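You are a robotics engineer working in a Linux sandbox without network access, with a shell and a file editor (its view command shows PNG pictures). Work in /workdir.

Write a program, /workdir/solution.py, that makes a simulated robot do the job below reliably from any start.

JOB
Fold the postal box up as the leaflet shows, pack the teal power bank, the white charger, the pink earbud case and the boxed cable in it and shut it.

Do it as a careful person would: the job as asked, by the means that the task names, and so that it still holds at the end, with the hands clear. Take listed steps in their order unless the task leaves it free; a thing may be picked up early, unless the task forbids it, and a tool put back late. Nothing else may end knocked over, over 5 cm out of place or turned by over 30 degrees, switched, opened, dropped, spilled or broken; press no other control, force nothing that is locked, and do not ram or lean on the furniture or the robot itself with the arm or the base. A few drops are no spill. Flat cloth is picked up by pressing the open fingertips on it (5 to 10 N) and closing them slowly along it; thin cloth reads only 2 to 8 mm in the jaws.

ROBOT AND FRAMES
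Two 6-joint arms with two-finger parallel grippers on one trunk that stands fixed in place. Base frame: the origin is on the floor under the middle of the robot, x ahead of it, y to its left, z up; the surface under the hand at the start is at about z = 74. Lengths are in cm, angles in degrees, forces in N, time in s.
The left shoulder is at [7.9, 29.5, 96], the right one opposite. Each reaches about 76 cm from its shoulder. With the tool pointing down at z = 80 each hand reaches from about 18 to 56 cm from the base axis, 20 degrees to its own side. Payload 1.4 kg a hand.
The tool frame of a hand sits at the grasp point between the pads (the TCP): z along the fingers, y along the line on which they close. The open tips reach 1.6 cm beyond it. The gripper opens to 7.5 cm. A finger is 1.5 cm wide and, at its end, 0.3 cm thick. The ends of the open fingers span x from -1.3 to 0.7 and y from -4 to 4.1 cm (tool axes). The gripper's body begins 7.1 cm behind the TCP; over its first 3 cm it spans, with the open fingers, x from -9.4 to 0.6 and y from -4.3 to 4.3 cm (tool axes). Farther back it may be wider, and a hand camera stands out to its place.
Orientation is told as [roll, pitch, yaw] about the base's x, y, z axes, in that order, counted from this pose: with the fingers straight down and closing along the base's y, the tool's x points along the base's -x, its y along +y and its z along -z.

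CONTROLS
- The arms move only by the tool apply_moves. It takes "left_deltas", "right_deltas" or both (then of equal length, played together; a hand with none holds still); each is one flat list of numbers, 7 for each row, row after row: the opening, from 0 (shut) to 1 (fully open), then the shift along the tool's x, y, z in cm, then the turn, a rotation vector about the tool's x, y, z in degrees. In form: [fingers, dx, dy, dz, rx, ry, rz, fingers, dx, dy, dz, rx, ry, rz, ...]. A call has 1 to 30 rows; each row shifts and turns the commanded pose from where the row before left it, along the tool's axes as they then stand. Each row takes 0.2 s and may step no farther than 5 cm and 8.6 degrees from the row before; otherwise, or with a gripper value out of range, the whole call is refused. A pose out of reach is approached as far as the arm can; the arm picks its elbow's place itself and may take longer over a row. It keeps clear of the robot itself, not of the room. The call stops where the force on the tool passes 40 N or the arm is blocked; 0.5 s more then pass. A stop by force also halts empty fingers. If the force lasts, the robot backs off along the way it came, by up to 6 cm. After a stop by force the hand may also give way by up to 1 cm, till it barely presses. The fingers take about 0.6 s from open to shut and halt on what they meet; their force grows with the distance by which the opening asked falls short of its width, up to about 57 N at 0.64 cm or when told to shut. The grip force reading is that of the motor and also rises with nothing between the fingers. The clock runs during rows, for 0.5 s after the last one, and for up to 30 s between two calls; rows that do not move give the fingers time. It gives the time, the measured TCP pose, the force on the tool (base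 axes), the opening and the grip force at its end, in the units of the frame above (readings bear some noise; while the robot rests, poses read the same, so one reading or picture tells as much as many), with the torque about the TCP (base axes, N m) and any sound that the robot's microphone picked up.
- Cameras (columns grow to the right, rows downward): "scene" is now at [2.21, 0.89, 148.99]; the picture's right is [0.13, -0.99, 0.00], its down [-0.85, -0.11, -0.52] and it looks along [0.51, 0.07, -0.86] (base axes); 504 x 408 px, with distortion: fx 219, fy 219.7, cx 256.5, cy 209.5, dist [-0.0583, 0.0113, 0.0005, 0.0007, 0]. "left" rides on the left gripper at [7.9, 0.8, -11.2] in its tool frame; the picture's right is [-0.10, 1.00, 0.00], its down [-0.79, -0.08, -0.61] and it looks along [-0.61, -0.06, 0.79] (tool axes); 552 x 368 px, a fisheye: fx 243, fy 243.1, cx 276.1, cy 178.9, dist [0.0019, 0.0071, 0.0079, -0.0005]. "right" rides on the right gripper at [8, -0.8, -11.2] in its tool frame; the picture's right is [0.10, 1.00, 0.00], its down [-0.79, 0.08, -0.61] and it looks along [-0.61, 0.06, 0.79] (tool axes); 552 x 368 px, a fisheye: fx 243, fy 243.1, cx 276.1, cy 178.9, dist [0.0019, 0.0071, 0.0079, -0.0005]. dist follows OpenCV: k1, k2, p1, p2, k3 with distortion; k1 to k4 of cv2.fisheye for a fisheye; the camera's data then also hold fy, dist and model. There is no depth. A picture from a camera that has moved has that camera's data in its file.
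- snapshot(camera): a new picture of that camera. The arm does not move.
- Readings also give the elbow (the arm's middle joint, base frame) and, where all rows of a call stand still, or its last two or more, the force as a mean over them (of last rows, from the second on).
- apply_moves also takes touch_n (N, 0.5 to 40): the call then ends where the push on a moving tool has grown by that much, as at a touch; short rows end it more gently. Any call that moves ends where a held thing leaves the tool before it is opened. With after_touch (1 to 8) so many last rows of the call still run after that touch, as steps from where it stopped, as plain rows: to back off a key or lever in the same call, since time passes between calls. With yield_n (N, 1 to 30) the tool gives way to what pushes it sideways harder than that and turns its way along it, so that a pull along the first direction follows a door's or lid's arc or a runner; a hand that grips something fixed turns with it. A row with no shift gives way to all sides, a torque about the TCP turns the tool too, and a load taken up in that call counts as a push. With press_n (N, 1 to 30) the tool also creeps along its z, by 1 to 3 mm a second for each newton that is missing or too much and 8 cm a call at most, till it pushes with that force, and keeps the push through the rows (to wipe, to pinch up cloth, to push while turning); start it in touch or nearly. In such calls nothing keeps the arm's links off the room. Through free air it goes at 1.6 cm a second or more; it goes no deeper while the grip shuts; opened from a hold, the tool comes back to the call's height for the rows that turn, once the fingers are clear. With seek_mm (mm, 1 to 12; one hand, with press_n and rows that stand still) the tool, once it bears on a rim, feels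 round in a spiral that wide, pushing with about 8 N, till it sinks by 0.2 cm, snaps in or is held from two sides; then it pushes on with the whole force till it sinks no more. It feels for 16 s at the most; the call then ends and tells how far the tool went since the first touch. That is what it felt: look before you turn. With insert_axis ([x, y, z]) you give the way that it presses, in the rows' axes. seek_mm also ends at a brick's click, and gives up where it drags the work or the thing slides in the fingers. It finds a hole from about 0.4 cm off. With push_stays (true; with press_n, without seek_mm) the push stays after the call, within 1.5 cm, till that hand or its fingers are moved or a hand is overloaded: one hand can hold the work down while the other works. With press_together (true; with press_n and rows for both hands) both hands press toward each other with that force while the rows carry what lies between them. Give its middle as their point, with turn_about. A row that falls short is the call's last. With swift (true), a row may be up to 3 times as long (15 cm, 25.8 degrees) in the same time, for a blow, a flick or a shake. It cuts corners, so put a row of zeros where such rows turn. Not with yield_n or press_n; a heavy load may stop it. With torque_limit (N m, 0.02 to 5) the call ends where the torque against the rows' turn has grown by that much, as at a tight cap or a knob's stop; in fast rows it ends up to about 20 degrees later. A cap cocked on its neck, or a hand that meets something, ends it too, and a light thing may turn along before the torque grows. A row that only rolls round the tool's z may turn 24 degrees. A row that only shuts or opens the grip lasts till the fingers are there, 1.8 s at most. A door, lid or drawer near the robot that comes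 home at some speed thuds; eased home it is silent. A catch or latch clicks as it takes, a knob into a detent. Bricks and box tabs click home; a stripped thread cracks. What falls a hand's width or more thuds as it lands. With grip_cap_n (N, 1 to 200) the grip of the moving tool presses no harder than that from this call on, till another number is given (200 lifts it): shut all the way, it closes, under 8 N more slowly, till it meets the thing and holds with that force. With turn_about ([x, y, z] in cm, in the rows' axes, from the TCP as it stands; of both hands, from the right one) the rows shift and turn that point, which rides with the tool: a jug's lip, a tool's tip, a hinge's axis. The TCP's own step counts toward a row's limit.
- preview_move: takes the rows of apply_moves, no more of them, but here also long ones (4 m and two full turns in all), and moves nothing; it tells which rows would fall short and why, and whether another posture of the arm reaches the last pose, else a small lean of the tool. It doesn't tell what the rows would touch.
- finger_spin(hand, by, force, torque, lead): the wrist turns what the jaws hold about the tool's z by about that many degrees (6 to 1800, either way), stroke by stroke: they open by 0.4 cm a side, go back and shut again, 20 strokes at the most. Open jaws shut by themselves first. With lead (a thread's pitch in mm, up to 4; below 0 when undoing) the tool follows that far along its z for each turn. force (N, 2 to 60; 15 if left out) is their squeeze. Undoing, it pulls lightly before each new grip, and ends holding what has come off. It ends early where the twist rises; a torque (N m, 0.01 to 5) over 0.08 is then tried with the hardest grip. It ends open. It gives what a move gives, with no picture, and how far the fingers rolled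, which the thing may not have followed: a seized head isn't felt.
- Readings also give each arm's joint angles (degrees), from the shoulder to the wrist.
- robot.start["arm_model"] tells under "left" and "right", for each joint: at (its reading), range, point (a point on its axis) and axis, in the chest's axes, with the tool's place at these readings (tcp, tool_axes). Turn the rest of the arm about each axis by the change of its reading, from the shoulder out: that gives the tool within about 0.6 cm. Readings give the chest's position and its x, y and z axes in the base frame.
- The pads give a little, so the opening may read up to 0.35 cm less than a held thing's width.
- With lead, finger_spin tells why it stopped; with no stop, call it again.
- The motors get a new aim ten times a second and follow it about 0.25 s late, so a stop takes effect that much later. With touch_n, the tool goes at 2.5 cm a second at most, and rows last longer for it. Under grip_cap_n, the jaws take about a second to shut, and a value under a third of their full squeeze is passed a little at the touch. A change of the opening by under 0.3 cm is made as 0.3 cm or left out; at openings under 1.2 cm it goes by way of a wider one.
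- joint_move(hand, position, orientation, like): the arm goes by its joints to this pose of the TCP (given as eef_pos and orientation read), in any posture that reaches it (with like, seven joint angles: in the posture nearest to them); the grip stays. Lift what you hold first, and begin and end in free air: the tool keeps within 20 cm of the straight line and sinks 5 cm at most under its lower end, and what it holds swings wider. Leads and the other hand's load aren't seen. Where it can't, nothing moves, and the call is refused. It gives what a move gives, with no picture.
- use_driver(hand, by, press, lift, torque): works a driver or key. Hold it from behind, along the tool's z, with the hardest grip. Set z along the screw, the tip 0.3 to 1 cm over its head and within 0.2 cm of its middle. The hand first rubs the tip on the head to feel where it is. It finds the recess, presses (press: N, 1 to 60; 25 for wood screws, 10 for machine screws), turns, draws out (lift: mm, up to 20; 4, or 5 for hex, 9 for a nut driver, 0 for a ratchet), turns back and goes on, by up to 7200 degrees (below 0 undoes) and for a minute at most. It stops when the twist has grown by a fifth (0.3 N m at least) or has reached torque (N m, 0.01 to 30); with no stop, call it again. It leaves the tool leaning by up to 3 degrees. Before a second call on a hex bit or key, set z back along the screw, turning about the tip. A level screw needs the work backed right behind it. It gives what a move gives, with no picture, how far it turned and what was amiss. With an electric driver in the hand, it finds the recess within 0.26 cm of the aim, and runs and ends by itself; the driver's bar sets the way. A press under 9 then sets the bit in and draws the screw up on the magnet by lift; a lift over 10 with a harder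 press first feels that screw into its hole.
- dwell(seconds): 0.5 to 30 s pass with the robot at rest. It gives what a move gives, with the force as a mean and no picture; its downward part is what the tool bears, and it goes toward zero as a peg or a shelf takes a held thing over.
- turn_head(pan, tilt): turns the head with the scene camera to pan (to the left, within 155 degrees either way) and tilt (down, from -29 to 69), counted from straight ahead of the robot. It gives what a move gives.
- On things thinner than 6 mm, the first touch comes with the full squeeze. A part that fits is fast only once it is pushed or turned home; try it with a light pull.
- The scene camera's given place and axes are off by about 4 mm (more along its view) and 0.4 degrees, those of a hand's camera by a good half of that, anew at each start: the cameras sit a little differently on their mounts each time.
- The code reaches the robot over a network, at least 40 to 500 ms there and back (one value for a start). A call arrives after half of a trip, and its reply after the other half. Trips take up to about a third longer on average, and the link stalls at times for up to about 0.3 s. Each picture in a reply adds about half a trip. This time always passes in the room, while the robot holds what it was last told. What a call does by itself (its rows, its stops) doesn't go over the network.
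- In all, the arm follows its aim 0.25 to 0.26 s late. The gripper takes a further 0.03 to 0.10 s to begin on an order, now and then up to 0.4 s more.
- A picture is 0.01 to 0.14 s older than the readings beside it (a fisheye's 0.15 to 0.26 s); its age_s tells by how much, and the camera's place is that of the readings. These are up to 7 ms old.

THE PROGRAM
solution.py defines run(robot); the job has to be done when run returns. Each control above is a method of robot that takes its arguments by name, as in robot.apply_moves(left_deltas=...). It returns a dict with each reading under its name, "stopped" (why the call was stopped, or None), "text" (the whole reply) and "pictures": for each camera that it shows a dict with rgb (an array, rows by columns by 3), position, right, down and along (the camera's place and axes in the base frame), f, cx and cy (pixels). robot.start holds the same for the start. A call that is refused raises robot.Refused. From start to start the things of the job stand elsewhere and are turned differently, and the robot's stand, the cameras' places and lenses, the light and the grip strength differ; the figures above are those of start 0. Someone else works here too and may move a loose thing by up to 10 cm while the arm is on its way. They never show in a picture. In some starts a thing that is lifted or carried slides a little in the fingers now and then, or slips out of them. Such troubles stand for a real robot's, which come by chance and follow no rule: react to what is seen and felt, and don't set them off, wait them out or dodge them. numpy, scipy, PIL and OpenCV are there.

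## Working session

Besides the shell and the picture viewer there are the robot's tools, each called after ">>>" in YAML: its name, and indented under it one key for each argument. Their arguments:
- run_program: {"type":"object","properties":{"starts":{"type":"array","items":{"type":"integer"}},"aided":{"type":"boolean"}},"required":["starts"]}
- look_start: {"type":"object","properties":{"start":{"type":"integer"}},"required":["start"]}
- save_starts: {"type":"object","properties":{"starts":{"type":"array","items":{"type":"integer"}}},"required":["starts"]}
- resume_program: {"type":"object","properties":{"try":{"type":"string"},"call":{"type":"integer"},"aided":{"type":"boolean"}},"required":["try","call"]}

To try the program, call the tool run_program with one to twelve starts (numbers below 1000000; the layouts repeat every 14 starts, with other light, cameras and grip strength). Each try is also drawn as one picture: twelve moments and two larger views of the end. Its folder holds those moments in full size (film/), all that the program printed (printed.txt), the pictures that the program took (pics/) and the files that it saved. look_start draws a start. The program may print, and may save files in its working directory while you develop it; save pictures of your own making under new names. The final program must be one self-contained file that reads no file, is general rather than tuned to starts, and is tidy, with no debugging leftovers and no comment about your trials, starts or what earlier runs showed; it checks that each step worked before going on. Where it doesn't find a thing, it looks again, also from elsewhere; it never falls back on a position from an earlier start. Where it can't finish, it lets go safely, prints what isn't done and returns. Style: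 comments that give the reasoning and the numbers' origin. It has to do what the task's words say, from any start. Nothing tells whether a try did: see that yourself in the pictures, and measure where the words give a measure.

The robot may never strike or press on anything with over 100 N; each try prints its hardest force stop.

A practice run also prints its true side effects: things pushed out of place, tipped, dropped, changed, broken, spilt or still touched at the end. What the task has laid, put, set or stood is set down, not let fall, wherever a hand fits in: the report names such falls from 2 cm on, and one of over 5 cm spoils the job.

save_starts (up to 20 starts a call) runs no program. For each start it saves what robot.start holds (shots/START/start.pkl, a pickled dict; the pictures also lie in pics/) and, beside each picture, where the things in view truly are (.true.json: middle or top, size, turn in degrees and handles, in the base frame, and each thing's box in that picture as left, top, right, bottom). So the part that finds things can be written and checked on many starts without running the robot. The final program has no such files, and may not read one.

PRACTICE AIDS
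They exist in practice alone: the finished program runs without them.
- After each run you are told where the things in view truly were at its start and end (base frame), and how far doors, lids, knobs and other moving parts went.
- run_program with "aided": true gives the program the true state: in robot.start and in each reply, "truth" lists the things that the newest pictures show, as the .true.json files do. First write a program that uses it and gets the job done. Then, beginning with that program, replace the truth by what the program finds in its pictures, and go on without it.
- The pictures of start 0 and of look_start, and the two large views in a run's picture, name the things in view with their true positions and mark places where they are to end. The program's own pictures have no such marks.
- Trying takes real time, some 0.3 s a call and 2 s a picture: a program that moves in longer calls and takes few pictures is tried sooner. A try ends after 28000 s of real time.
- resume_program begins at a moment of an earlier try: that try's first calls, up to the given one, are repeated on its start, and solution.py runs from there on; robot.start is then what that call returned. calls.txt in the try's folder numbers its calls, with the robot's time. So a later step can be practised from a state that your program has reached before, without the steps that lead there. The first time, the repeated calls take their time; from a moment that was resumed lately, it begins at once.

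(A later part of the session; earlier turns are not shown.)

>>> resume_program:
  try: "runs/064_start0"
  call: 1838
  aided: true

```text
start 0: the program ran to its end; ended at 1679 s after 118 calls; force stops 0; side effects: none; picture: runs/065_start0/film.png
truly, at the start (base frame, cm): postal box middle [42.1, -12.9, 74.1], turned 176.0 degrees; teal power bank middle [62.7, 11.8, 75.7], turned 148.0 degrees; postal box inside top [42.0, -13.1, 74.3], turned 176.0 degrees; white charger middle [55.9, 16.0, 75.7], turned 148.0 degrees; pink earbud case middle [49.6, 20.0, 75.7], turned 148.0 degrees; boxed cable middle [42.8, 24.2, 75.6], turned 148.0 degrees; postal box right side middle [30.5, -12.1, 74.1], turned to 0.0 degrees (shut 90.0, open 0.0); postal box right front ear middle [31.3, -0.9, 74.1], turned to -0.0 degrees (shut 90.0, open 0.0); postal box front wall middle [42.8, -1.8, 74.1], turned to -0.0 degrees (shut 90.0, open 0.0); postal box wall top middle [43.0, 0.9, 74.1], turned to -0.0 degrees (shut 90.0, open 0.0); postal box inner wall middle [43.2, 3.6, 74.1], turned to 0.0 degrees (shut 90.0, open 0.0); postal box right back ear middle [29.8, -23.1, 74.1], turned to 0.0 degrees (shut 90.0, open 0.0); postal box back wall middle [41.3, -23.9, 74.1], turned to -0.0 degrees (shut 90.0, open 0.0); work tray middle [52.9, 18.4, 74.3], turned 148.0 degrees; postal box left side middle [53.6, -13.7, 74.1], turned to 0.0 degrees (shut 90.0, open 0.0); postal box left front ear middle [54.4, -2.5, 74.1], turned to -0.0 degrees (shut 90.0, open 0.0)
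truly, at the end (base frame, cm): postal box middle [36.2, -7.5, 74.1], turned -179.0 degrees; teal power bank middle [62.7, 11.8, 75.7], turned 148.0 degrees; postal box inside top [36.2, -7.7, 74.3], turned -179.0 degrees; white charger middle [55.9, 16.0, 75.7], turned 148.0 degrees; pink earbud case middle [49.6, 20.0, 75.7], turned 148.0 degrees; boxed cable middle [42.8, 24.2, 75.6], turned 148.0 degrees; postal box wall top middle [36.0, 0.9, 79.0], turned to 83.0 degrees (shut 90.0, open 0.0); postal box inner wall middle [36.0, 0.5, 76.7], turned to 96.0 degrees (shut 90.0, open 0.0); postal box front wall middle [36.0, 1.2, 76.6], turned to 89.4 degrees (shut 90.0, open 0.0); postal box right front ear middle [29.8, 0.7, 76.6], turned to 89.6 degrees (shut 90.0, open 0.0); postal box lid flap middle [36.7, -31.1, 88.9], turned to 90.4 degrees (shut 90.0, open 0.0); postal box right side middle [27.0, -7.7, 76.6], turned to 88.8 degrees (shut 90.0, open 0.0); postal box lid middle [36.6, -26.4, 82.0], turned to 12.5 degrees (shut 90.0, open 0.0); postal box left side middle [45.4, -7.3, 76.6], turned to 88.8 degrees (shut 90.0, open 0.0); postal box right lid wing middle [28.3, -25.6, 83.6], turned to 100.2 degrees (shut 90.0, open 0.0); postal box right back ear middle [29.9, -15.8, 76.6], turned to 93.5 degrees (shut 90.0, open 0.0)
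truly, parts that move: postal box right side turns from 90 (shut) to 0 (open) degrees: 0 at the start, 0 to 88.8 on the way, 88.8 at the end; postal box right front ear turns from 90 (shut) to 0 (open) degrees: -0 at the start, -0 to 89.7 on the way, 89.6 at the end; postal box front wall turns from 90 (shut) to 0 (open) degrees: -0 at the start, -0 to 89.4 on the way, 89.4 at the end; postal box wall top turns from 90 (shut) to 0 (open) degrees: -0 at the start, -0 to 83 on the way, 83 at the end; postal box inner wall turns from 90 (shut) to 0 (open) degrees: 0 at the start, 0 to 96.1 on the way, 96 at the end; postal box right back ear turns from 90 (shut) to 0 (open) degrees: 0 at the start, 0 to 172 on the way, 93.5 at the end; postal box back wall turns from 90 (shut) to 0 (open) degrees: -0 at the start, -0.2 to 0.2 on the way, -0.1 at the end; postal box left side turns from 90 (shut) to 0 (open) degrees: 0 at the start, 0 to 88.8 on the way, 88.8 at the end
near back ear side -1 10 [-5.2 -3. ] z0.0 -> 94,89
far back ear side -1 10 [ 2.7 -6.8] z0.1 -> 89,89
grip -0,-0,89 | 100,103 | 94,89 [-21.1   2. ] [0. 2. 2.] [36.1, -7.7] 0 0
15 -0,7,89 | 100,103 | 94,89 [-20.2   7.3] [ 0.  0. -2.] [36.0, -7.8] -1 0
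30 -0,14,89 | 100,103 | 94,89 [-18.1  12.3] [ 2. -2. -1.] [36.0, -7.8] -1 0
42 -0,15,90 | 100,103 | 94,89 [-15.5  16. ] [ 2. -3.  1.] [36.0, -7.8] -1 0
free -0,-2,90 | 100,103 | 94,89 [-18.6  12.9] [-0.  0. -1.] [36.2, -8.0] 0 0
under -0,-3,90 | 100,103 | 94,89 [-20.2   1.1] [  2. -21.  15.] [36.2, -8.0] 0 0
30 -0,10,90 | 100,103 | 94,89 [-18.7   7.2] [  1. -15.   5.] [36.2, -7.5] 1 0
55 -0,30,90 | 100,103 | 94,89 [-10.8  14.7] [ 2. -2. -0.] [36.2, -7.4] 1 0
75 -0,31,90 | 100,103 | 94,89 [-5.3 17.2] [ 1. -2. -0.] [36.2, -7.4] 1 0
90 -0,31,90 | 100,103 | 94,89 [-0.5 17.8] [ 2. -1.  0.] [36.2, -7.5] 1 0
100 -0,30,90 | 100,103 | 94,89 [ 2.8 17.6] [-1. -1.  0.] [36.2, -7.5] 1 0
   STOP run<<module><_run_code right hand OOR: row 16 (row 16: joint 4 at its end ; short by 0.9 cm and 0.0 degrees)
rest -0,13,90 | 100,103 | 94,89 [-19.8  14.1] [-1.  1.  2.] [36.2, -7.5] 1 0
alone -0,12,90 | 100,103 | 94,89 [-19.8  14.1] [-1.  1.  0.] [36.2, -7.5] 1 0
```

```bash
cd /workdir; cat src/d_crease.py src/k_job.py src/y_dev.py
```

```text
# ---------------------------------------------------------------- creasing
# Card springs back by about half, so a flap that has to stand upright is first folded nearly
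# flat. One hand does that: its inner finger holds the card down behind the crease, its outer
# finger takes the flap's edge, and the hand rolls inward while the jaws close.

NOTCH = 0.31            # the smallest change of the opening that the gripper makes


def springs_back_to(peak):
    """Where a crease comes to rest after a bend to `peak` degrees (measured on this card)."""
    return max(0., 0.56 * (peak - 10))


def straddle(out, side, roll, lean=0.):
    """Tool axes with the jaws across a crease whose flap points along `out`: rolled inward
    about the crease by `roll`, leaning along it by `lean`; `side` picks the outer finger."""
    y = side * out
    return turn(np.cross(out, Z) * roll) @ turn(out * lean) @ np.c_[np.cross(Z, y), y, -Z]


def corner(radius, angle, inset, roll):
    """A point of the flap's outer face from the inner fingertip: along the jaws, and up the fingers."""
    x = radius * cos(angle) + CARD / 2 * sin(angle) + inset
    z = radius * sin(angle) - CARD / 2 * (1 + cos(angle))
    return x * cos(roll) + z * sin(roll), z * cos(roll) - x * sin(roll)


class Foothold:
    """A hand whose inner fingertip is pressed on one spot of the card and stays there, while
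    the hand rolls, spins and closes about it."""

    def __init__(self, arms, hand, blank, spot, out, side, opening, roll=0., lean=0.):
        self.arms, self.hand, self.blank, self.side = arms, hand, blank, side
        self.spot, self.out, self.opening, self.roll, self.lean = np.array([*spot[:2], CARD]), out, opening, roll, lean
        self.depth, self.push, self.borne = 0., 0., 1.      # borne: the inner finger's share of the push

    def pose(self, lift=0., push=0.):
        R = self.blank.axes() @ straddle(self.out, self.side, self.roll, self.lean)
        # a rolled finger stands on its back edge, 0.3 cm behind the pad
        heel = self.blank.world(self.spot - 0.28 * self.out + lift * Z)
        p = heel - R @ [0, -self.side * (self.opening / 2 + 0.28), TIP] + 0.75 * abs(sin(self.lean)) * Z
        load = heel + R[:, 1] * self.side * self.opening * (1 - self.borne)
        return (*pushing(self.hand, p, R, load, -Z * push), self.opening)

    def felt(self):
        return self.arms.get(self.hand, 'ft_force')[2]

    def bear(self, push):
        """Go to the present pose, pushing down with `push`. Gives the squeeze."""
        # the arm yields upward by 1 cm for about 45 N
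        self.depth += np.clip((self.push - self.felt()) / 45, -0.3, 0.3) if self.push else 0.
        self.push = push
        stopped = self.arms.move({self.hand: [self.pose(-self.depth, push)]})
        note(self)  #D
        if stopped:
            raise Trouble('the hand was stopped')
        return self.squeeze()

    def squeeze(self):
        """The outer pad's force. The jaws give 1 cm for 62 N, and on a rolled hand half of
        what the inner finger bears along them helps to close them."""
        give = self.arms.get(self.hand, 'gripper_width') - self.arms.opening[self.hand]
        grip = self.arms.get(self.hand, 'grip_force')
        return (grip if grip > 1 else min(62 * give, 0.)) + self.felt() * sin(max(self.roll, 0)) / 2

    def land(self, push, over):
        self.arms.travel(self.hand, *self.arms.raised(self.hand, *self.pose()[:2], over), self.opening, over)
        self.arms.move({self.hand: [self.pose(1.)]}, step=1.5)
        self.arms.move({self.hand: [self.pose(), self.pose(0, 0.7 * push)]}, step=0.3)
        self.push = push
        for _ in range(7):
            if abs(self.felt() - push) < 3:
                break
            self.bear(push)
        NOTE[1:] = [f'z{self.depth:.1f}']  #D

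    def level(self):
        """Roll till both fingertips bear, as the torque about the TCP tells."""
        stride, last = 1.2, 0
        for _ in range(7):
            push, twist = (self.blank.axes().T @ self.arms.get(self.hand, k) for k in ('ft_force', 'ft_torque'))
            share = 0.5 - (100 * twist @ np.cross(self.out, Z) - TIP * push @ self.out) / (max(push[2], 5) * self.opening)
            if 0.25 < share < 0.8:
                break
            way = 1 if share < 0.5 else -1
            stride /= 2 if way == -last or 0.1 < share < 0.9 else 1
            self.roll, last = self.roll + way * stride, way
            self.depth += np.radians(way * stride) * self.opening / 2
            self.bear(self.push)
            NOTE[-1] = f'({self.roll:.1f})'  #D

    def most_roll(self):
        """How far the wrist can roll here, with some degrees to spare."""
        now, best = self.roll, 20
        for self.roll in range(22, 58, 2):
            if min(self.arms.ease(self.hand, *self.pose(0.3, push)) for push in (0, 24)) < 3:
                break
            best = self.roll
        self.roll = now
        return best

    def leave(self, path, over):
        """Let go by way of `path`, open the jaws, and roll back while rising."""
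        self.opening, self.roll = SPAN, min(self.roll, self.most_roll() - 6)
        path = path + [self.pose(-self.depth, 6), self.pose(0.3)]
        self.roll = min(self.roll, 5.)
        self.arms.move({self.hand: path + [(*self.arms.raised(self.hand, *self.pose()[:2], over), SPAN)]}, step=2.5)


def lift_flap(foot, length, angle, inset):
    """Raise a flap by its edge, to about upright at best. Gives its angle and the inset.

    Up to about 40 degrees from the pad the edge sticks to it, so it is carried by rolling;
    beyond that it slides up the pad as the jaws close, with next to no grip force."""
    most, reach = foot.most_roll(), corner(length, angle, 0, 0)[0]
    # A closing step that makes the inner finger skid shakes the edge down a little. While the
    # edge is at the very tip, the stroke must get by on one hard squeeze.
    low = length * sin(angle) < 0.7
    foot.bear(7)
    foot.opening = min(foot.opening - NOTCH, reach + inset - 0.05)
    foot.bear(7)
    squeeze = foot.bear(17 if low else 24)
    for _ in range(4 if angle < 36 else 0):
        if squeeze > (9 if low else 3.5):
            break
        foot.opening -= NOTCH
        squeeze = foot.bear(foot.push)
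    if angle < 36:
        inset = foot.arms.get(foot.hand, 'gripper_width') - reach
    on_pad, foot.borne, angles = corner(length, angle, inset, foot.roll)[1], 1., np.arange(0., 100.)
    slack = 0.
    while angle < (84 if foot.roll < 20 else 78) and foot.opening > 3:
        # far rolled, friction in the jaws hides the squeeze: go by how the span has shrunk
        closing = squeeze < (7 if low else 4.5) if foot.roll < 20 or low else slack > 0.12
        if closing and low or foot.roll >= most:
            break
        if closing:
            foot.opening -= NOTCH
            foot.roll = min(most, foot.roll + (2.5 if angle - foot.roll < 45 and foot.roll > 1 else 0))
        else:
            foot.roll = min(most, foot.roll + (6 if squeeze > 10 else 3.5))
        squeeze, width = foot.bear(24), foot.arms.get(foot.hand, 'gripper_width')
        if closing and squeeze < 4.5 and angle - foot.roll > 33:
            angle = max(angle, angles[corner(length, angles, inset, foot.roll)[0] > width].max(initial=0))
            on_pad = corner(length, angle, inset, foot.roll)[1]
        else:
            height = on_pad * cos(foot.roll) + width * sin(foot.roll) + 0.2
            angle = max(angle, np.degrees(np.arcsin(min(height / length, 0.997))))
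            if closing or foot.roll < 20:
                inset = min(inset, (width - corner(length, angle, 0, foot.roll)[0]) / cos(foot.roll))
        slack = width - corner(length, angle, inset, foot.roll)[0]
        NOTE[-1] += f'~{angle:.0f};'  #D
    return angle, inset


def fold_over(foot, length, angle, inset, peak):
    """Push a raised flap over: first the outer pad bears on its edge, then the fingertip on its
    face, at about 0.6 of its length. Gives the angle reached and the way back."""
    most, back = min(foot.most_roll(), 42), []
    for aim in np.arange(angle + 1, peak + 1):
        x, z = corner(0.62 * length, max(aim, 115), inset, 0)
        roll = min(most, np.degrees(np.arctan2(z, x)), max(foot.roll, aim - 68), foot.roll + 8)
        if aim - roll < 90:
            width = corner(length, aim, inset, roll)[0]
        elif aim > 160:
            width = np.hypot(x, z)
        else:
            width = (inset * sin(aim) + CARD / 2 * (1 + cos(aim))) / sin(aim - roll)
        if aim - roll > 90 and corner(length, aim, inset, roll)[0] < 0.6:
            break       # the edge would meet the inner finger
        if width < foot.opening - NOTCH or abs(roll - foot.roll) > 6 and aim > 120 or aim + 1 > peak:
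            foot.roll, foot.opening = roll, width if width < foot.opening - NOTCH else foot.opening
            foot.borne = np.interp(aim, [110, 175], [1, 0.5])
            if foot.bear(22) > 22:
                break
            angle = aim
            back.insert(0, (aim, foot.pose(-foot.depth, 10), foot.roll))
            NOTE[-1] += f'~{angle:.0f};'  #D
    back = [step for step in back if step[0] > 110][1::2]
    if back:
        foot.roll, foot.opening = back[-1][2], back[-1][1][2]
    return angle, [step[1] for step in back]


# Flaps that are creased on the table: the point of the crease where the hand works, the
# flap's length, which finger is the outer one, and how far it is bent in the end.
FLAPS = {'near side': ((-9.15, -4), 4.85, 1, 142), 'far side': ((9.15, -4), 4.85, -1, 142),
         'near wing': ((-8.74, -23), 3.96, 1, 178), 'far wing': ((8.74, -23), 3.96, 1, 178),
         'tuck': ((0, -29.8), 4.1, -1, 170), 'inner wall': ((-1, 13.8), 4.82, 1, 0)}

# The outer fingertip's way round an ear's hinge: inward of it, beyond it, roll and lean.
EAR_WALK = [(-1.3, 2.6, 2, 0), (-0.4, 3.6, 2, 0), (0.7, 3.8, 2, 0), (1.8, 3.6, 2, 0), (2.8, 3.2, 2, 0), (3.5, 2.6, 3, 0), (4, 1.6, 7, 0),
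            (4.2, 0.5, 10, 0), (4.1, -0.5, 13, 5), (3.9, -1.4, 15, 10), (3.4, -2.1, 17, 15), (2.9, -2.6, 18, 20), (2.2, -3.1, 19, 22)]

# ---------------------------------------------------------------- the job

class Job:
    def __init__(self, robot):
        self.robot, self.arms, self.blank = robot, Arms(robot), None

    def find_blank(self):
        view = View(self.robot.snapshot(camera='scene')['pictures']['scene'])
        if self.blank is None:
            blank, _ = search(view, Blank(43, -13, 0), 16, range(-30, 31, 3))
        else:
            blank, _ = search(view, self.blank, 12, range(-12, 13, 4))
        self.blank, share = fit(view, blank, reaches=(5, 3, 3))
        seen('scene', view, self.blank, share)  #D

    def look(self, hand, loose=None, first=False):
        """Place the blank afresh, as the hand's own camera sees it."""
        view = self.arms.view(hand)
        if first:
            blank, share = fit(view, self.blank, loose, 0.6, 0.5, 4., (28, 20, 14, 9, 5, 3, 3))
        else:
            near, _ = search(view, self.blank, 4, (-4, 0, 4))
            if 'postal box' in TRUTH: near = Blank(*TRUTH['postal box']['centre'][:2], TRUTH['postal box']['yaw'] % 360 - 180, self.blank.bent)  #D
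            blank, share = fit(view, near, loose, reaches=(20, 14, 9, 5, 3, 3))
        seen(hand, view, blank, share, loose)  #D
        self.blank = blank
        self.arms.learn(hand, view)
        return share

    def stroke(self, name, hand='right'):
        """Bend one flap further, with one hand."""
        out, (crease, length, side, peak) = np.array([*PANELS[name][2], 0.]), FLAPS[name]
        angle = start = max(self.blank.bent[name] + self.blank.bent['wall top'] * (name == 'inner wall'), 0.)
        height, reach = length * sin(start), corner(length, start, 0, 0)[0]
        # close to the crease the span from the inner finger to the edge hardly changes
        inset = 1.0 if height < 0.7 else min(7.0 - reach, length + 0.9)
        opening = min(SPAN, inset + reach + 0.6 + start / 60)
        roll = -np.degrees(CARD / opening) if start < 50 else 2.
        foot = Foothold(self.arms, hand, self.blank, [*crease, 0] - out * inset, out, side, opening, roll)
        foot.borne, back = 0.5 if start < 50 else 1., []
        NOTE[:] = [f'{name} from {start:.1f} d{inset:.1f}']; DEV['flap'] = name.replace('inner wall', 'wall top,inner wall')  #D
        try:
            foot.land(17, height + 1.5)
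            if start < 50:
                foot.level()
                angle, inset = lift_flap(foot, length, start, inset)
            if angle - foot.roll > 44 and foot.roll < 20:
                angle, back = fold_over(foot, length, angle, inset, peak)
        except Trouble:
            pass        # the next look tells what came of it
        foot.leave(back, length + 1)
        self.blank.bent[name] = max(start, springs_back_to(angle))
        log(*NOTE, f'peak {angle:.0f}')  #D

    def inspect(self, name, hand='right', spread=8., inward=6.):
        """Look at a flap from the inside, where its edge stands out against the table."""
        out, (crease, length, side, _) = np.array([*PANELS[name][2], 0.]), FLAPS[name]
        R = self.blank.axes() @ straddle(out, side, 0)
        spot = self.blank.world(np.array([*crease, 2]) - out * inward)
        self.arms.travel(hand, *self.arms.raised(hand, spot, R, 7), SPAN, clear=7)
        cheat(self)  #D
        return self.look(hand, {name: spread})

    def drag(self, x, y, hand='right'):
        """Slide the blank: the fingertips hold on card better than card does on the table."""
        by = np.array([x - self.blank.x, y - self.blank.y, 0])
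        foot = Foothold(self.arms, hand, self.blank, (-2, -4), X, -1, 3.)
        foot.borne = 0.5
        NOTE[:] = ['drag']; DEV['flap'] = 'floor'  #D
        foot.land(10, 7)
        foot.blank = self.blank = Blank(x, y, self.blank.yaw, self.blank.bent)
        self.arms.move({hand: [foot.pose(-foot.depth, 10)]}, step=1.)
        self.arms.move({hand: [foot.pose(), (*self.arms.raised(hand, *foot.pose()[:2], 7), None)]}, step=1.5)
        log(*NOTE, by.round(1))  #D

    def place(self, x, y, yaw, hand='right'):
        """Move and turn the blank by its raised near side."""
        angle = self.blank.bent['near side']

        def grip(blank, rise, opening):
            R = blank.axes() @ straddle(-X, 1, angle - 90)
            return blank.world([-9.15 - 3.6 * cos(angle), -2, 3.6 * sin(angle)]) + rise * Z, R, opening

        goal = Blank(x, y, yaw, self.blank.bent)
        self.arms.travel(hand, *grip(self.blank, 3.5, 3.), clear=6)
        self.arms.move({hand: [grip(self.blank, 0, 3.)]}, step=1.5)
        self.arms.move({hand: [grip(self.blank, 0, 0)]}, still=3)
        self.arms.move({hand: [grip(self.blank, 0.3, 0), grip(goal, 0.3, 0), grip(goal, 0, 0)]}, step=1.5, angle=3)
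        self.arms.move({hand: [grip(goal, 0, 3.)]}, still=2)
        self.arms.move({hand: [grip(goal, 4.5, 3.)]}, step=2.5)
        self.blank = goal

    def crease(self, name, enough):
        self.inspect(name, spread=0.1)
        for _ in range(8):
            if self.blank.bent[name] >= enough:
                return
            if np.hypot(self.blank.x - 39, self.blank.y + 15) > 2:
                self.drag(39, -15)
                self.inspect(name, spread=0.1)
            self.stroke(name)
            expected = self.blank.bent[name]  #D
            self.inspect(name, spread=0.1, inward=0); self.inspect(name, spread=0.1)
            log(f'      -> {tell(name)} expected {expected:.0f}')  #D

    def fold_ear(self, name, hand='right'):
        """With the inner fingertip on the card just beyond the ear's sweep, walk the outer one
        round the ear's hinge. For an ear that is already bent, the whole figure lies further on."""
        end, which, _ = name.split()
        su, sv = 1 if end == 'far' else -1, 1 if which == 'front' else -1
        tilt, start = cos(self.blank.bent[end + ' side']), self.blank.bent[name]

        def walk(side, ahead):
            """A finger is a wedge with one upright edge. That edge leads at first; later the
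            hand leans so that neither edge touches the ear close to its hinge."""
            def spot(a, b):
                a, b = a * cos(ahead) + b * sin(ahead), b * cos(ahead) - a * sin(ahead)
                return np.array([su * (9.15 + 4 * tilt - a), sv * (8.31 + b), 0])

            angles = ahead + np.degrees(np.arctan2(*np.array(EAR_WALK)[:, :2].T))
            heel, feet = spot(6.2, 2.5), []
            for a, b, roll, lean in EAR_WALK[max(0, np.sum(angles < start - 18) - 1):np.sum(angles < 162) + 1]:
                reach = spot(a, b) - heel
                feet.append(Foothold(self.arms, hand, self.blank, heel, unit(reach), side,
                                     min(SPAN, np.linalg.norm(reach) / cos(roll)), roll,
                                     -side * (lean if side == -su * sv else 40 - lean)))
            return feet

        def room(feet):
            return min(10, *(self.arms.ease(hand, *foot.pose()) for foot in feet)) - 0.5 * feet[0].side * su * sv

        aheads = [a for a in range(25, 86, 10) if a < start + 8] or [0]
        feet = max((walk(side, ahead) for ahead in aheads for side in (1, -1)), key=room)
        if DEV.get('dry'): return round(room(feet)), feet[0].side, feet[0].spot[:2].round(1), len(feet)  #D
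        NOTE[:] = [f'{name} side {feet[0].side} {room(feet):.0f} {feet[0].spot[:2].round(1)}']; DEV['flap'] = name  #D
        foot, back = feet[0], []
        foot.land(18, 6)
        for step in feet[1:]:
            foot.out, foot.opening, foot.roll, foot.lean = step.out, step.opening, step.roll, step.lean
            foot.bear(18)
            back.insert(0, foot.pose(-foot.depth, 18))
        # the ear follows the finger back: a flap that snaps free overshoots
        back = back[1:7]
        self.arms.move({hand: back + [(*self.arms.raised(hand, *back[-1][:2], 6.5), None)]}, step=2.5)
        log(*NOTE, '->', tell(name, end + ' side'))  #D

np.set_printoptions(suppress=True, linewidth=200)
TRUTH = {}; DEV = {'n': 0, 'draw': True, 'quiet': False}
LAST = [None]
def log(*a):
    a = [x.round(1) if isinstance(x, np.ndarray) else x for x in a]
    print(*[x for x in a if not (isinstance(x, str) and (x == '' or x[0] in '~(' and not DEV.get('steps', True)))])
def tname(n):
    return {'tuck': 'lid flap', 'floor': ''}.get(n, n.replace('near', 'right').replace('far', 'left').replace('wing', 'lid wing'))
def tell(*names):
    return ','.join(f"{TRUTH[tname(n)]['now']:.0f}" if tname(n) in TRUTH else '?' for n in names)
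def tall(tag=''):
    b = TRUTH.get('postal box')
    log('  ', tag, b and (b['centre'], round(b['yaw'] % 360 - 180), b['tilt']), {n: round(TRUTH[tname(n)]['now']) for n in PANELS if tname(n) in TRUTH and abs(TRUTH[tname(n)]['now']) > 1})
class Spy:
    def __init__(s, r): s.r = r; s.start = r.start; s.Refused = r.Refused; s.take(r.start); s.calls = 0
    def take(s, rd):
        tr = rd.get('truth') or []
        for t in tr['things'] if isinstance(tr, dict) else tr: TRUTH[t['name'].replace('postal box ', '')] = t
        for l in rd.get('text', '').split('\n'):
            if 'sound' in l or 'click' in l or 'thud' in l: log('   HEARD', l[:100])
        return rd
    def __getattr__(s, k):
        def f(**kw):
            s.calls += 1
            return s.take(getattr(s.r, k)(**kw))
        return f
def drawn(view, blank):
    im = view.rgb[:, :, ::-1].astype(np.uint8).copy()
    for p, _, _ in blank.rims():
        for q in view.project(p):
            if abs(q).max() < 2000: cv2.circle(im, (int(round(q[0])), int(round(q[1]))), 0, (255, 120, 0), -1)
    keep, face, uv, ac, wd = marks(view, blank); miss, found = match(view, uv, ac, wd, 3)
    for q, m, f in zip(uv, miss, found): cv2.circle(im, (int(round(q[0])), int(round(q[1]))), 1, (0, 255, 0) if f and abs(m) < 1.5 else (0, 0, 255), -1)
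    return im
def seen(cam, view, blank, share, loose=None):
    import pickle
    DEV['n'] += 1; b = TRUTH.get('postal box')
    err = (np.array([blank.x, blank.y, blank.yaw]) - [*b['centre'][:2], b['yaw'] % 360 - 180]).round(1) if b else ''
    if not DEV['quiet'] or share < 0.6:
        log(f"  v{DEV['n']} {cam[0]} {share:.2f} at {blank.x:.1f},{blank.y:.1f},{blank.yaw:.0f} err{err}", *([view.skew.round(1), view.slip.round(1)] if view.tool else []),
            *[f'{n} {blank.bent[n]:.0f}/{tell(n)}' for n in loose or {}])
    if DEV['draw']:
        cv2.imwrite(f"v{DEV['n']:03d}.jpg", drawn(view, blank))
        pickle.dump(dict(picture=view.picture, tool=view.tool, opening=view.opening, skew=view.skew, slip=view.slip, mount=view.mount, blank=vars(blank), loose=loose,
                         truth={n: TRUTH[tname(n)]['now'] for n in PANELS if tname(n) in TRUTH}, box=b), open(f"v{DEV['n']:03d}.pkl", 'wb'))
def from_truth(job):
    for c in ('scene', 'left', 'right'): job.robot.snapshot(camera=c)
    b = TRUTH['postal box']
    job.blank = Blank(*b['centre'][:2], b['yaw'] % 360 - 180, {n: TRUTH[tname(n)]['now'] if tname(n) in TRUTH else 0. for n in PANELS})

def probe(job, hand, name, crease, L, side):
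    if not DEV.get('probe'): return ''
    a = job.arms; v = a.view(hand); th = TRUTH[tname(name)]['now']; out = np.array([*PANELS[name][2], 0.])
    B = Blank(job.blank.x, job.blank.y, job.blank.yaw, {n: TRUTH[tname(n)]['now'] if tname(n) in TRUTH else 0. for n in PANELS})
    B, _ = search(v, B, 3, (0,)); B, sh = fit(v, B, None, skew=2.5, reaches=(14, 9, 5, 3, 3)); DEV['n'] += 1
    p, R = v.tool[0] + v.slip, turn(v.skew) @ v.tool[1]; w = v.opening
    two = lambda q: np.array([(B.local(q) - [*crease, 0]) @ out, B.local(q)[2]])
    A, Bt = two(p + R @ [0, -side * w / 2, TIP]), two(p + R @ [0, side * w / 2, TIP]); e = unit(Bt - A)
    E = np.array([L * cos(th) + .135 * sin(th), .135 + L * sin(th) - .135 * cos(th)]) - Bt
    rd = np.degrees(np.arcsin(side * a.true(hand)[1][2, 1])); cm = np.degrees(np.arcsin(side * a.goal(hand)[1][2, 1]))
    lag = B.axes().T @ (a.read(hand)[0] - a.aimed[hand][0])
    return f"\n        p{DEV['n']} {sh:.2f} th{th:.0f} A{A.round(2)} roll {np.degrees(np.arctan2(e[1], e[0])):.1f} read {rd:.1f} cmd {cm:.1f} edge pen {E @ e:.2f} up {E @ [-e[1], e[0]]:.2f} lag {lag @ out:.2f},{lag[2]:.2f} box {B.x:.2f}"
REC = []
def record(a, hands):
    for h in hands:
        if not a.reply['stopped']: REC.append((h, a.aimed[h], a.read(h), a.get(h, 'joint angles'), a.get(h, 'ft_force'), a.get(h, 'ft_torque')))
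def dump():
    import pickle; pickle.dump(REC, open('rec.pkl', 'wb'))
NOTE = []
def note(foot):
    a, h = foot.arms, foot.hand
    if not DEV.get('steps', True): NOTE.append(''); return
    a.robot.snapshot(camera=h)
    NOTE.append(f"r{foot.roll:.0f}:{tell(*DEV['flap'].split(','))} S{foot.squeeze():.0f} w{a.get(h, 'gripper_width'):.1f}" + (f" N{foot.felt():.0f}" if abs(foot.felt() - foot.push) > 4 else ''))
def cheat(job):
    job.robot.snapshot(camera='right'); job.robot.snapshot(camera='scene')
    for n in PANELS:
        if tname(n) in TRUTH: job.blank.bent[n] = TRUTH[tname(n)]['now']

def stopnote(t):
    import inspect
    if 'as much as' in t: return
    who = '<'.join(f.function for f in inspect.stack()[2:5])
    t = t.replace('out of reach, approached as far as the arm can', 'OOR').replace('(1 is at the shoulder)', '').replace('the force on the tool passed its limit at', 'force').split('(the readings')[0]
    log('   STOP', who + ' ' + t[:110]); DEV['stops'] = DEV.get('stops', 0) + 1
    if DEV['stops'] > DEV.get('maxstops', 2): log(*NOTE); raise SystemExit

def resumed(robot, skew=(2.1, -4.1, -2.4), slip=(-0.2, 0.23, 0.)):
    job = Job(Spy(robot)); from_truth(job); job.arms.skew['right'] = np.array(skew); job.arms.slip['right'] = np.array(slip); DEV.update(quiet=True)
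    return job
def state(job, tag=''):
    job.robot.snapshot(camera='left'); job.robot.snapshot(camera='right'); a = job.arms
    p, R = a.true('left'); t = job.blank.local(p + R @ [0, -a.get('left', 'gripper_width') / 2, TIP]) - [0, 8.64, 0]
    log(tag, tell('front wall', 'wall top', 'inner wall'), '|', tell('near side', 'far side'), '|', tell('near front ear', 'far front ear'), t[1:].round(1), a.get('left', 'ft_force').round(), f"w{a.get('left', 'gripper_width'):.1f} g{a.get('left', 'grip_force'):.0f}", *([TRUTH['postal box']['centre'][:2], TRUTH['postal box']['tilt']] if DEV.get('box') != (str(TRUTH['postal box']['centre'][:2]), TRUTH['postal box']['tilt']) else []))
    DEV['box'] = str(TRUTH['postal box']['centre'][:2]), TRUTH['postal box']['tilt']
```

```bash
cd /workdir; cat src/b_see.py; cat dev/e_front.py dev/off.py
```

```text
# ---------------------------------------------------------------- the blank
# Its own frame: origin on the table under the middle of the floor panel, u across (away
# from the robot), v along it toward the front wall, z up. Sizes in cm, read off rectified
# pictures of the flat blank. A panel: parent, a point of its crease, outward way, outline.

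CARD = 0.27


def mirrored(half):
    return half + [(-u, v) for u, v in reversed(half)]


PANELS = {
    'floor': (None, (0, 0), (0, 1), mirrored([(9.15, -8.68), (9.15, 8.64)])),
    'front wall': ('floor', (0, 8.64), (0, 1), mirrored([(9.3, 8.64), (9.3, 13.44)])),
    'wall top': ('front wall', (0, 13.44), (0, 1), mirrored([(9.0, 13.44), (9.0, 14.12)])),
    'inner wall': ('wall top', (0, 14.12), (0, 1), mirrored(
        [(9.0, 14.12), (8.67, 18.62), (6.8, 18.62), (6.6, 18.95), (3.6, 18.95), (3.4, 18.62)])),
    'back wall': ('floor', (0, -8.68), (0, -1), mirrored([(9.3, -8.68), (9.3, -13.49)])),
    'lid': ('back wall', (0, -13.49), (0, -1), mirrored([(8.85, -13.49), (8.85, -29.8)])),
    'tuck': ('lid', (0, -29.8), (0, -1), mirrored([(8.35, -29.8), (7.1, -33.9)])),
}
for _end, _s in (('near', -1), ('far', 1)):
    for _name, _parent, _crease, _out, _outline in (
            ('side', 'floor', (9.15, 0), (_s, 0), [(9.15, -8.4), (14.0, -8.4), (14.0, 8.3), (9.15, 8.3)]),
            ('front ear', _end + ' side', (11.6, 8.31), (0, 1),
             [(9.6, 8.3), (13.85, 8.3), (13.85, 12.1), (12.8, 14.2), (9.6, 14.2)]),
            ('back ear', _end + ' side', (11.6, -8.31), (0, -1),
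             [(9.6, -8.4), (13.85, -8.4), (13.85, -12.0), (12.8, -14.0), (9.6, -14.0)]),
            ('wing', 'lid', (8.74, -22.5), (_s, 0),
             [(8.74, -14.15), (10.25, -14.9), (11.25, -16.0), (12.7, -18.6), (12.7, -27.67), (8.74, -29.1)])):
        PANELS[f'{_end} {_name}'] = (_parent, (_s * _crease[0], _crease[1]), _out,
                                     [(_s * u, v) for u, v in _outline])


def rim(outline, step=0.7):
    """Points round a flat outline, at half the card's thickness, and their tangents."""
    corners = np.array([(u, v, CARD / 2) for u, v in outline])
    points, tangents = [], []
    for a, b in zip(corners, np.roll(corners, -1, axis=0)):
        n = max(1, round(np.linalg.norm(b - a) / step))
        points += [a + (b - a) * (i + 0.5) / n for i in range(n)]
        tangents += [unit(b - a)] * n
    return np.array(points), np.array(tangents)


RIMS = {name: rim(panel[3]) for name, panel in PANELS.items()}
OWNER = np.concatenate([[k] * len(RIMS[name][0]) for k, name in enumerate(PANELS)])
# creases show as darker lines; the wall top's two lie too close together to tell apart
LINED = np.concatenate([(abs((RIMS[name][0][:, :2] - crease) @ out) < 0.12) & (name not in ('floor', 'wall top', 'inner wall'))
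                        for name, (_, crease, out, _) in PANELS.items()])


class Blank:
    """Where the blank is believed to lie, and how far each crease is bent."""

    def __init__(self, x, y, yaw, bent=None):
        self.x, self.y, self.yaw = x, y, yaw
        self.bent = dict(bent or dict.fromkeys(PANELS, 0.))

    def axes(self):
        return turn(Z * self.yaw)

    def world(self, point):
        return np.asarray(point, float) @ self.axes().T + [self.x, self.y, TABLE]

    def local(self, point):
        return (point - np.array([self.x, self.y, TABLE])) @ self.axes()

    def frames(self):
        """For each panel, the turn and shift that take flat coordinates to the base frame."""
        frames = {None: (self.axes(), self.world([0, 0, 0]))}
        for name, (parent, crease, out, _) in PANELS.items():
            R, t = frames[parent]
            pivot, bend = np.array([*crease, CARD / 2]), turn(np.cross([*out, 0], Z) * self.bent[name])
            frames[name] = (R @ bend, t + R @ (pivot - bend @ pivot))
        return frames

    def rims(self):
        """For each panel: its rim's points, their tangents and its normal, in the base frame."""
        frames = self.frames()
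        return [(points @ frames[name][0].T + frames[name][1], tangents @ frames[name][0].T,
                 np.tile(frames[name][0][:, 2], (len(points), 1))) for name, (points, tangents) in RIMS.items()]


# ---------------------------------------------------------------- pictures

APEX = (0.46, 0.19)      # where a fingertip's point shows: tool x, and y beyond the pad


def sample(image, uv, order=1):
    return ndimage.map_coordinates(image, [uv[..., 1], uv[..., 0]], order=order)


class View:
    """One picture. A hand's camera rides on the tool, whose true pose differs from the one
    read by a turn `skew` (degrees) about the TCP and a shift `slip` (cm); the camera sits
    `mount` (cm, tool axes) off its given place."""

    def __init__(self, picture, tool=None, opening=SPAN, skew=(0, 0, 0), slip=(0, 0, 0), mount=(0, 0, 0)):
        self.picture, self.tool, self.opening = picture, tool, opening
        self.skew, self.slip, self.mount = (np.array(v, float) for v in (skew, slip, mount))
        self.rgb = np.asarray(picture['rgb'], np.float32)
        log = np.log(cv2.GaussianBlur(self.rgb, (0, 0), 0.8) + 2)
        # log(red / blue) ignores shadows; it is about 0.28 higher on card than on the table
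        self.brown = log[..., 0] - log[..., 2]
        self.light = log.mean(axis=2)

    def camera(self):
        axes = np.array([self.picture[k] for k in ('right', 'down', 'along')], float).T
        place = np.array(self.picture['position'], float)
        if self.tool is None:
            return place, axes
        E = turn(self.skew)
        return self.tool[0] + self.slip + E @ (place - self.tool[0] + self.tool[1] @ self.mount), E @ axes

    def project(self, points):
        place, axes = self.camera()
        c, k = self.picture, self.picture['dist']
        x, y, z = np.moveaxis((points - place) @ axes, -1, 0)
        if c['model'] == 'fisheye':
            r = np.maximum(np.hypot(x, y), 1e-9)
            angle = np.arctan2(r, z)
            a2 = np.minimum(angle**2, 2.)
            gain = angle / r * (1 + a2 * (k[0] + a2 * (k[1] + a2 * (k[2] + a2 * k[3]))))
            x, y = x * gain, y * gain
        else:
            x, y = x / np.maximum(z, 1.), y / np.maximum(z, 1.)
            r2 = np.minimum(x * x + y * y, 4.)
            gain = 1 + r2 * (k[0] + r2 * (k[1] + r2 * k[4]))
            x, y = (x * gain + 2 * k[2] * x * y + k[3] * (r2 + 2 * x * x),
                    y * gain + k[2] * (r2 + 2 * y * y) + 2 * k[3] * x * y)
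        return np.stack([c['f'] * x + c['cx'], c['fy'] * y + c['cy']], axis=-1)

    def shows(self, points):
        """Whether points lie in the picture and are not behind the camera's own gripper."""
        uv = self.project(points)
        h, w = self.light.shape
        seen = (uv.min(axis=-1) > 3) & (uv[..., 0] < w - 4) & (uv[..., 1] < h - 4)
        if self.tool is None:
            return seen
        seen &= np.hypot(uv[..., 0] - self.picture['cx'], uv[..., 1] - self.picture['cy']) < 262
        R, p = turn(self.skew) @ self.tool[1], self.tool[0] + self.slip
        eye, ray = (self.camera()[0] - p) @ R, (points - self.camera()[0]) @ R
        # a finger is a wedge that grows from its tip to 10 cm by 2 cm at its root
        for depth in np.arange(0, 9, 0.5):
            t = (TIP - depth - eye[2]) / np.maximum(ray[..., 2], 1e-9)
            x, y = eye[0] + t * ray[..., 0], abs(eye[1] + t * ray[..., 1]) - self.opening / 2
            seen &= ~((t < 1) & (x < 1.2) & (x > -1.2 - depth) & (y > -0.25) & (y < 0.6 + 0.22 * depth))
        return seen & ((uv[..., 1] < 244) | (abs(uv[..., 0] - self.picture['cx']) > 165))    # the gripper's body

    def find_mount(self):
        """The camera's offset on the open gripper, from where the fingertips show; or None."""
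        p, R = self.tool
        tips = p + self.slip + np.array([[APEX[0], s * (self.opening / 2 + APEX[1]), TIP] for s in (-1, 1)]) @ (turn(self.skew) @ R).T
        found = []
        for u, v in self.project(tips):
            patch = cv2.resize(cv2.getRectSubPix(self.rgb.mean(axis=2), (40, 40), (u, v + 6)), (160, 160))
            dark, bright = np.percentile(patch[110:], 15), np.median(patch[:20])
            labels, _ = ndimage.label(patch < (dark + bright) / 2)
            rows, columns = np.nonzero(labels == np.argmax(np.bincount(labels[140:].ravel())[1:]) + 1) if labels[140:].any() else ((), ())
            if bright < dark + 25 or len(rows) == 0 or rows.min() < 8:
                return None
            top = rows < rows.min() + 10
            found.append([u + (columns[top].mean() - 79.5) / 4, v + 6 + (rows[top].mean() - 79.5) / 4])
        self.found = np.array(found)  #D
        axes = turn(self.skew) @ R
        J = np.stack([(self.project(tips - 0.1 * a) - self.project(tips)).ravel() / 0.1 for a in axes.T], axis=1)
        miss = (found - self.project(tips)).ravel()
        offset = np.linalg.solve(J.T @ J + 2 * np.eye(3), J.T @ miss)
        return self.mount + offset if np.abs(miss - J @ offset).max() < 1.2 else None

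    def flat(self, blank, us, vs):
        """Colour and visibility on a grid of the table, laid out along the blank's axes."""
        grid = blank.world(np.stack([*np.meshgrid(us, vs, indexing='ij'), np.full((len(us), len(vs)), CARD)], -1))
        uv = self.project(grid)
        return sample(self.brown, uv), self.shows(grid) & (sample(self.light, uv) > np.log(35))


def card_level(brown):
    """The value of `brown` that parts card from table: midway between the two heaps."""
    counts = ndimage.gaussian_filter1d(np.histogram(brown, bins=80, range=(0, 0.8))[0].astype(float), 3)
    pairs = np.sqrt(counts[:-28] * counts[28:])
    peaks = np.flatnonzero((pairs == ndimage.maximum_filter1d(pairs, 9)) & (pairs >= 0.4 * pairs.max()))
    return 0.145 + 0.01 * peaks[-1]     # the floor and the table make a greyer pair


def search(view, blank, reach, turns):
    """Slide and turn the blank's silhouette over the table to where it covers most card."""
    cell = 0.4
    us, vs = np.arange(-20 - reach, 20 + reach, cell), np.arange(-40 - reach, 26 + reach, cell)
    pad, eye, best = round(reach / cell), blank.local(view.camera()[0]), None
    shape = np.zeros((len(us) - 2 * pad, len(vs) - 2 * pad), np.uint8)
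    for points, _, _ in blank.rims():
        p = blank.local(points)
        p = eye + (p - eye) * ((CARD - eye[2]) / np.minimum(p[:, 2:] - eye[2], -1.))
        cv2.fillPoly(shape, [np.round((p[:, 1::-1] - [vs[pad], us[pad]]) / cell).astype(np.int32)], 1)
    level = None
    for extra in sorted(turns, key=abs):
        trial = Blank(blank.x, blank.y, blank.yaw + extra, blank.bent)
        brown, seen = view.flat(trial, us, vs)
        level = level or card_level(brown[seen])
        card = (brown > level) & (brown < level + 0.4)
        votes = np.where(seen, np.where(card, 1., np.where(abs(brown - level + 0.1) < 0.12, -1., -0.2)), 0.)
        score = cv2.matchTemplate(votes.astype(np.float32), shape.astype(np.float32), cv2.TM_CCORR)
        i, j = np.unravel_index(np.argmax(score), score.shape)
        if best is None or score[i, j] > best[0]:
            best = score[i, j], trial.world([(i - pad) * cell, (j - pad) * cell, 0]), trial.yaw
    return Blank(*best[1][:2], best[2], blank.bent), best[0] * cell**2


def marks(view, blank):
    """The rim points that this picture should show: on the outline against the table, or on
    a crease line. Gives their numbers, the face (+1 or -1) on which they show, their pixels,
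    their normals there and, for a line, half its width in pixels."""
    rims, eye = blank.rims(), view.camera()[0]
    shown = np.zeros(view.light.shape, np.uint8)
    raised = [np.ptp(points[:, 2]) > 0.8 or points[0, 2] > TABLE + 1 for points, _, _ in rims]
    for k in sorted(range(len(rims)), key=lambda k: (raised[k], -np.linalg.norm(rims[k][0].mean(axis=0) - eye))):
        cv2.fillPoly(shown, [np.round(view.project(rims[k][0])).astype(np.int32)], 1 + int(raised[k]))
    points, tangents, normals = (np.concatenate(part) for part in zip(*rims))
    uv = view.project(points)
    across = unit(view.project(points + 0.1 * tangents) - uv)[:, ::-1] * [1, -1]
    ahead, behind = (np.array([sample(shown, uv + k * s * across, 0) for k in (3, 5, 7)]) for s in (1, -1))
    outline = ~ahead.any(axis=0) & (behind[0] > 0) | ~behind.any(axis=0) & (ahead[0] > 0)
    across = across * np.where(ahead.any(axis=0), -1, 1)[:, None]
    width = abs(np.sum((view.project(points + 0.45 * np.cross(normals, tangents)) - uv) * across, axis=1))
    line = LINED & (ahead[1] == 1) & (behind[1] == 1) & (width > 2.2)
    face = np.where(line, 1, np.sign(np.sum((view.project(points + normals * CARD / 2) - uv) * across, axis=1)))
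    keep = np.flatnonzero((outline | line) & view.shows(points))
    uv = view.project(points + normals * face[:, None] * CARD / 2)
    return keep, face[keep], uv[keep], across[keep], (width * line)[keep]


def match(view, uv, across, width, reach):
    """How far along its normal each mark finds its edge or line, and whether it does."""
    offsets = np.arange(-reach, reach + 1.)
    path, normal = uv[:, None] + offsets[:, None] * across[:, None], across[:, None]
    step = np.mean([sample(view.brown, path - k * normal) - sample(view.brown, path + k * normal) for k in (1, 2, 3)], axis=0)
    step *= np.minimum(sample(view.light, path - 3 * normal), sample(view.light, path + 3 * normal)) > np.log(35)
    wide = normal * width[:, None, None]
    left, middle, right = (np.mean([sample(view.light, path + s * wide + t * wide[..., ::-1] * [1, -1])
                                    for t in (-1, -0.5, 0, 0.5, 1)], axis=0) for s in (-1, 0, 1))
    # a crease is some 6 % darker than the card on both sides; scaled to count like an edge
    groove = 4.5 * ((left + right) / 2 - middle - 0.3 * abs(left - right))
    step = np.where(width[:, None] > 0, groove * (groove < 0.8), step)
    at = np.argmax(np.minimum(step, 0.35) * (1 - 0.4 * (offsets / reach)**2), axis=1)
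    near = np.clip(at[:, None] + np.arange(-2, 3), 0, 2 * reach)
    top = np.take_along_axis(step, near, axis=1)
    weight = np.maximum(top - 0.6 * top.max(axis=1, keepdims=True), 1e-6)
    return np.sum(weight * near, axis=1) / weight.sum(axis=1) - reach, top.max(axis=1) > 0.11


def fit(view, blank, loose=None, shift=2., twist=4., skew=1.5, reaches=(14, 9, 5, 3, 3)):
    """Pull the blank's outline onto the picture's edges. This moves the blank, bends the
    creases named in `loose` and, for a hand's camera, corrects the view's skew and slip; the
    other arguments say how far off each may be. Gives the blank and the share that matched."""
    loose = loose or {}
    start = np.array([blank.x, blank.y, blank.yaw, *view.skew, *view.slip, *(blank.bent[n] for n in loose)])
    spread = np.array([shift, shift, twist, skew, skew, skew, 0.3, 0.3, 0.4, *loose.values()])

    def apply(x):
        view.skew, view.slip = x[3:6], x[6:9]
        return Blank(*x[:3], {**blank.bent, **dict(zip(loose, x[9:]))})

    def pixels(x):
        points, _, normals = (np.concatenate(part)[keep] for part in zip(*apply(x).rims()))
        return np.sum(view.project(points + normals * face[:, None] * CARD / 2) * across, axis=1)

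    x, share = start.copy(), 0.
    for reach in reaches:
        keep, face, uv, across, width = marks(view, apply(x))
        miss, found = match(view, uv, across, width, reach)
        if found.sum() < 15:
            return apply(start), 0.
        here = pixels(x)
        J = np.stack([(pixels(x + 0.02 * d) - here) / 0.02 for d in np.diag(spread)], axis=1)
        move = np.zeros(len(x))
        for scale in np.array([0.6, 0.4, 0.25, 0.2, 0.2]) * reach:
            # neighbours err alike, so a point counts as if it were good to 1.5 pixels only
            weight = found / (1 + ((miss - J @ move) / scale)**2)**2 / 1.5**2
            move = np.linalg.solve(J.T @ (J * weight[:, None]) + np.eye(len(x)),
                                   J.T @ (weight * miss) + (start - x) / spread)
        x = x + move * spread
        share = np.mean(found & (abs(miss - J @ move) < 1.5))
    return apply(x), share

def stand(job, blank, end, v=-6., inset=4.5, lean=12):
    su = 1 if end == 'far' else -1
    foot = Foothold(job.arms, 'right', blank, (su * (9.15 - inset), v), su * X, -su, SPAN, 3., su * lean)
    NOTE[:] = ['stand']; DEV['flap'] = end + ' side'; DEV['steps'] = True
    foot.land(20, 6.5)
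    foot.opening = inset + 0.9
    for _ in range(5):
        if foot.bear(20) > 4: break
        foot.opening -= NOTCH
    log(*NOTE); return foot
def off(foot, over=6.5):
    foot.opening = SPAN; foot.arms.move({foot.hand: [foot.pose(-foot.depth, foot.push)]}, still=2)
    foot.arms.move({foot.hand: [foot.pose(0.3), foot.pose(over)]}, step=2.5)
def hold(job, blank, spot, roll=20, push=24):
    foot = Foothold(job.arms, 'right', blank, spot, Y, 1, 0., roll)
    NOTE[:] = ['hold']; DEV['flap'] = 'floor'; DEV['steps'] = False
    foot.land(push, 7)
    return foot
def run(robot):
    job = resumed(robot); a = job.arms
    job.inspect('far side', spread=0.1, inward=9); BR = job.blank
    foot = hold(job, BR, (-2, 1))
    def at(o, z, lean, w, u=-2.5, finger=-1, F=0 * Z):
        R = job.blank.axes() @ straddle(Y, 1, -lean); pt = job.blank.world([u, 8.64 + o, z])
        return (*pushing('left', pt - R @ [0, finger * w / 2, TIP], R, pt, job.blank.axes() @ F), w)
    a.travel('left', *at(3, 11, 25, SPAN)); job.look('left', first=True)
    a.move({'left': [at(11, 5, 55, SPAN, finger=1)]}); job.look('left'); log(job.arms.skew['left'], vars(job.blank)['y'])
    a.move({'left': [at(12, 2, 60, SPAN, finger=1)]})
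    a.move({'left': [at(12, 0.5, 60, SPAN, finger=1), at(4.2, 0.5, 60, SPAN, finger=1)]}, step=1); state(job, 'under')
    for ph in (20, 45, 70, 90):
        a.move({'left': [at(4 * cos(ph), 4 * sin(ph), 60, SPAN, finger=1, F=6 * np.array([0, -sin(ph), cos(ph)]))]}, step=1); state(job, ph)
    a.move({'left': [at(4 * cos(ph), 4 * sin(ph), 60, SPAN, finger=1) for ph in (70, 50, 35)] + [at(9, 5, 60, SPAN, finger=1)]}, step=1); state(job, 'back')
    if TRUTH['front wall']['now'] < 30: return
    a.move({'left': [at(7, 7, 45, 4)]})
    a.move({'right': [foot.pose(0.3), foot.pose(7)]}, step=2.5)
    foot = stand(job, BR, 'far')
    for s in [(3, 6.5, 45, 4), (0.5, 7.2, 45, 4), (-1.7, 7.2, 45, 4), (-2.6, 6.5, 45, 4), (-3.0, 5.9, 40, 4)]:
        a.move({'left': [at(*s)]}, step=1); state(job, s[:2])
    off(foot); state(job, 'off far')
    foot = stand(job, BR, 'near'); state(job, 'near')
    foot.opening += 1.5; foot.bear(20); state(job, 'eased')
    for s in [(-3.2, 5.2, 27, 3.8), (-3.2, 4.2, 18, 3.5), (-3, 3.3, 10, 3.15), (-2.4, 2.0, 5, 2.5), (-1.4, 1.6, 5, 1.5), (-.9, 1.5, 5, 1.0), (-.6, 1.5, 5, .65)]:
        a.move({'left': [at(*s)]}, step=1); state(job, s[:2])
        if a.get('left', 'ft_force')[2] > 22: return
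    a.move({'left': [at(-2, 1.5, 5, 3), at(-2, 8, 5, 3)]}, step=1); state(job, 'off')
import glob
exec(''.join(open(f).read() for f in sorted(glob.glob('/workdir/src/*.py'))))
np.set_printoptions(suppress=True,precision=1,linewidth=200,legacy='1.25')
def fake(B):
    job=Job.__new__(Job); a=Arms.__new__(Arms); job.arms=a; job.blank=B
    a.skew={h:np.zeros(3) for h in SHOULDER}; a.slip={h:np.zeros(3) for h in SHOULDER}; return job
```

```bash
cd /workdir; ls runs/065_start0 runs/065_start0/film; tail -5 runs/065_start0/calls.txt; ls runs/065_start0/pics | tail -8
```

```text
runs/065_start0:
calls.txt
film
film.png
pics
printed.txt
solution.py
v001.jpg
v001.pkl
v002.jpg
v002.pkl
v003.jpg
v003.pkl
v004.jpg
v004.pkl

runs/065_start0/film:
00_1473s.png
01_1560s.png
02_1590s.png
03_1619s.png
04_1645s.png
05_1650s.png
06_1657s.png
07_1664s.png
08_1669s.png
09_1671s.png
10_1677s.png
11_1679s.png
1952 1677.5 s snapshot
1953 1678.8 s apply_moves
1954 1678.9 s snapshot
1955 1679.0 s snapshot
1956 1679.2 s snapshot
2034_right.json
2034_right.png
2036_scene.json
2036_scene.png
2037_left.json
2037_left.png
2038_right.json
2038_right.png
```

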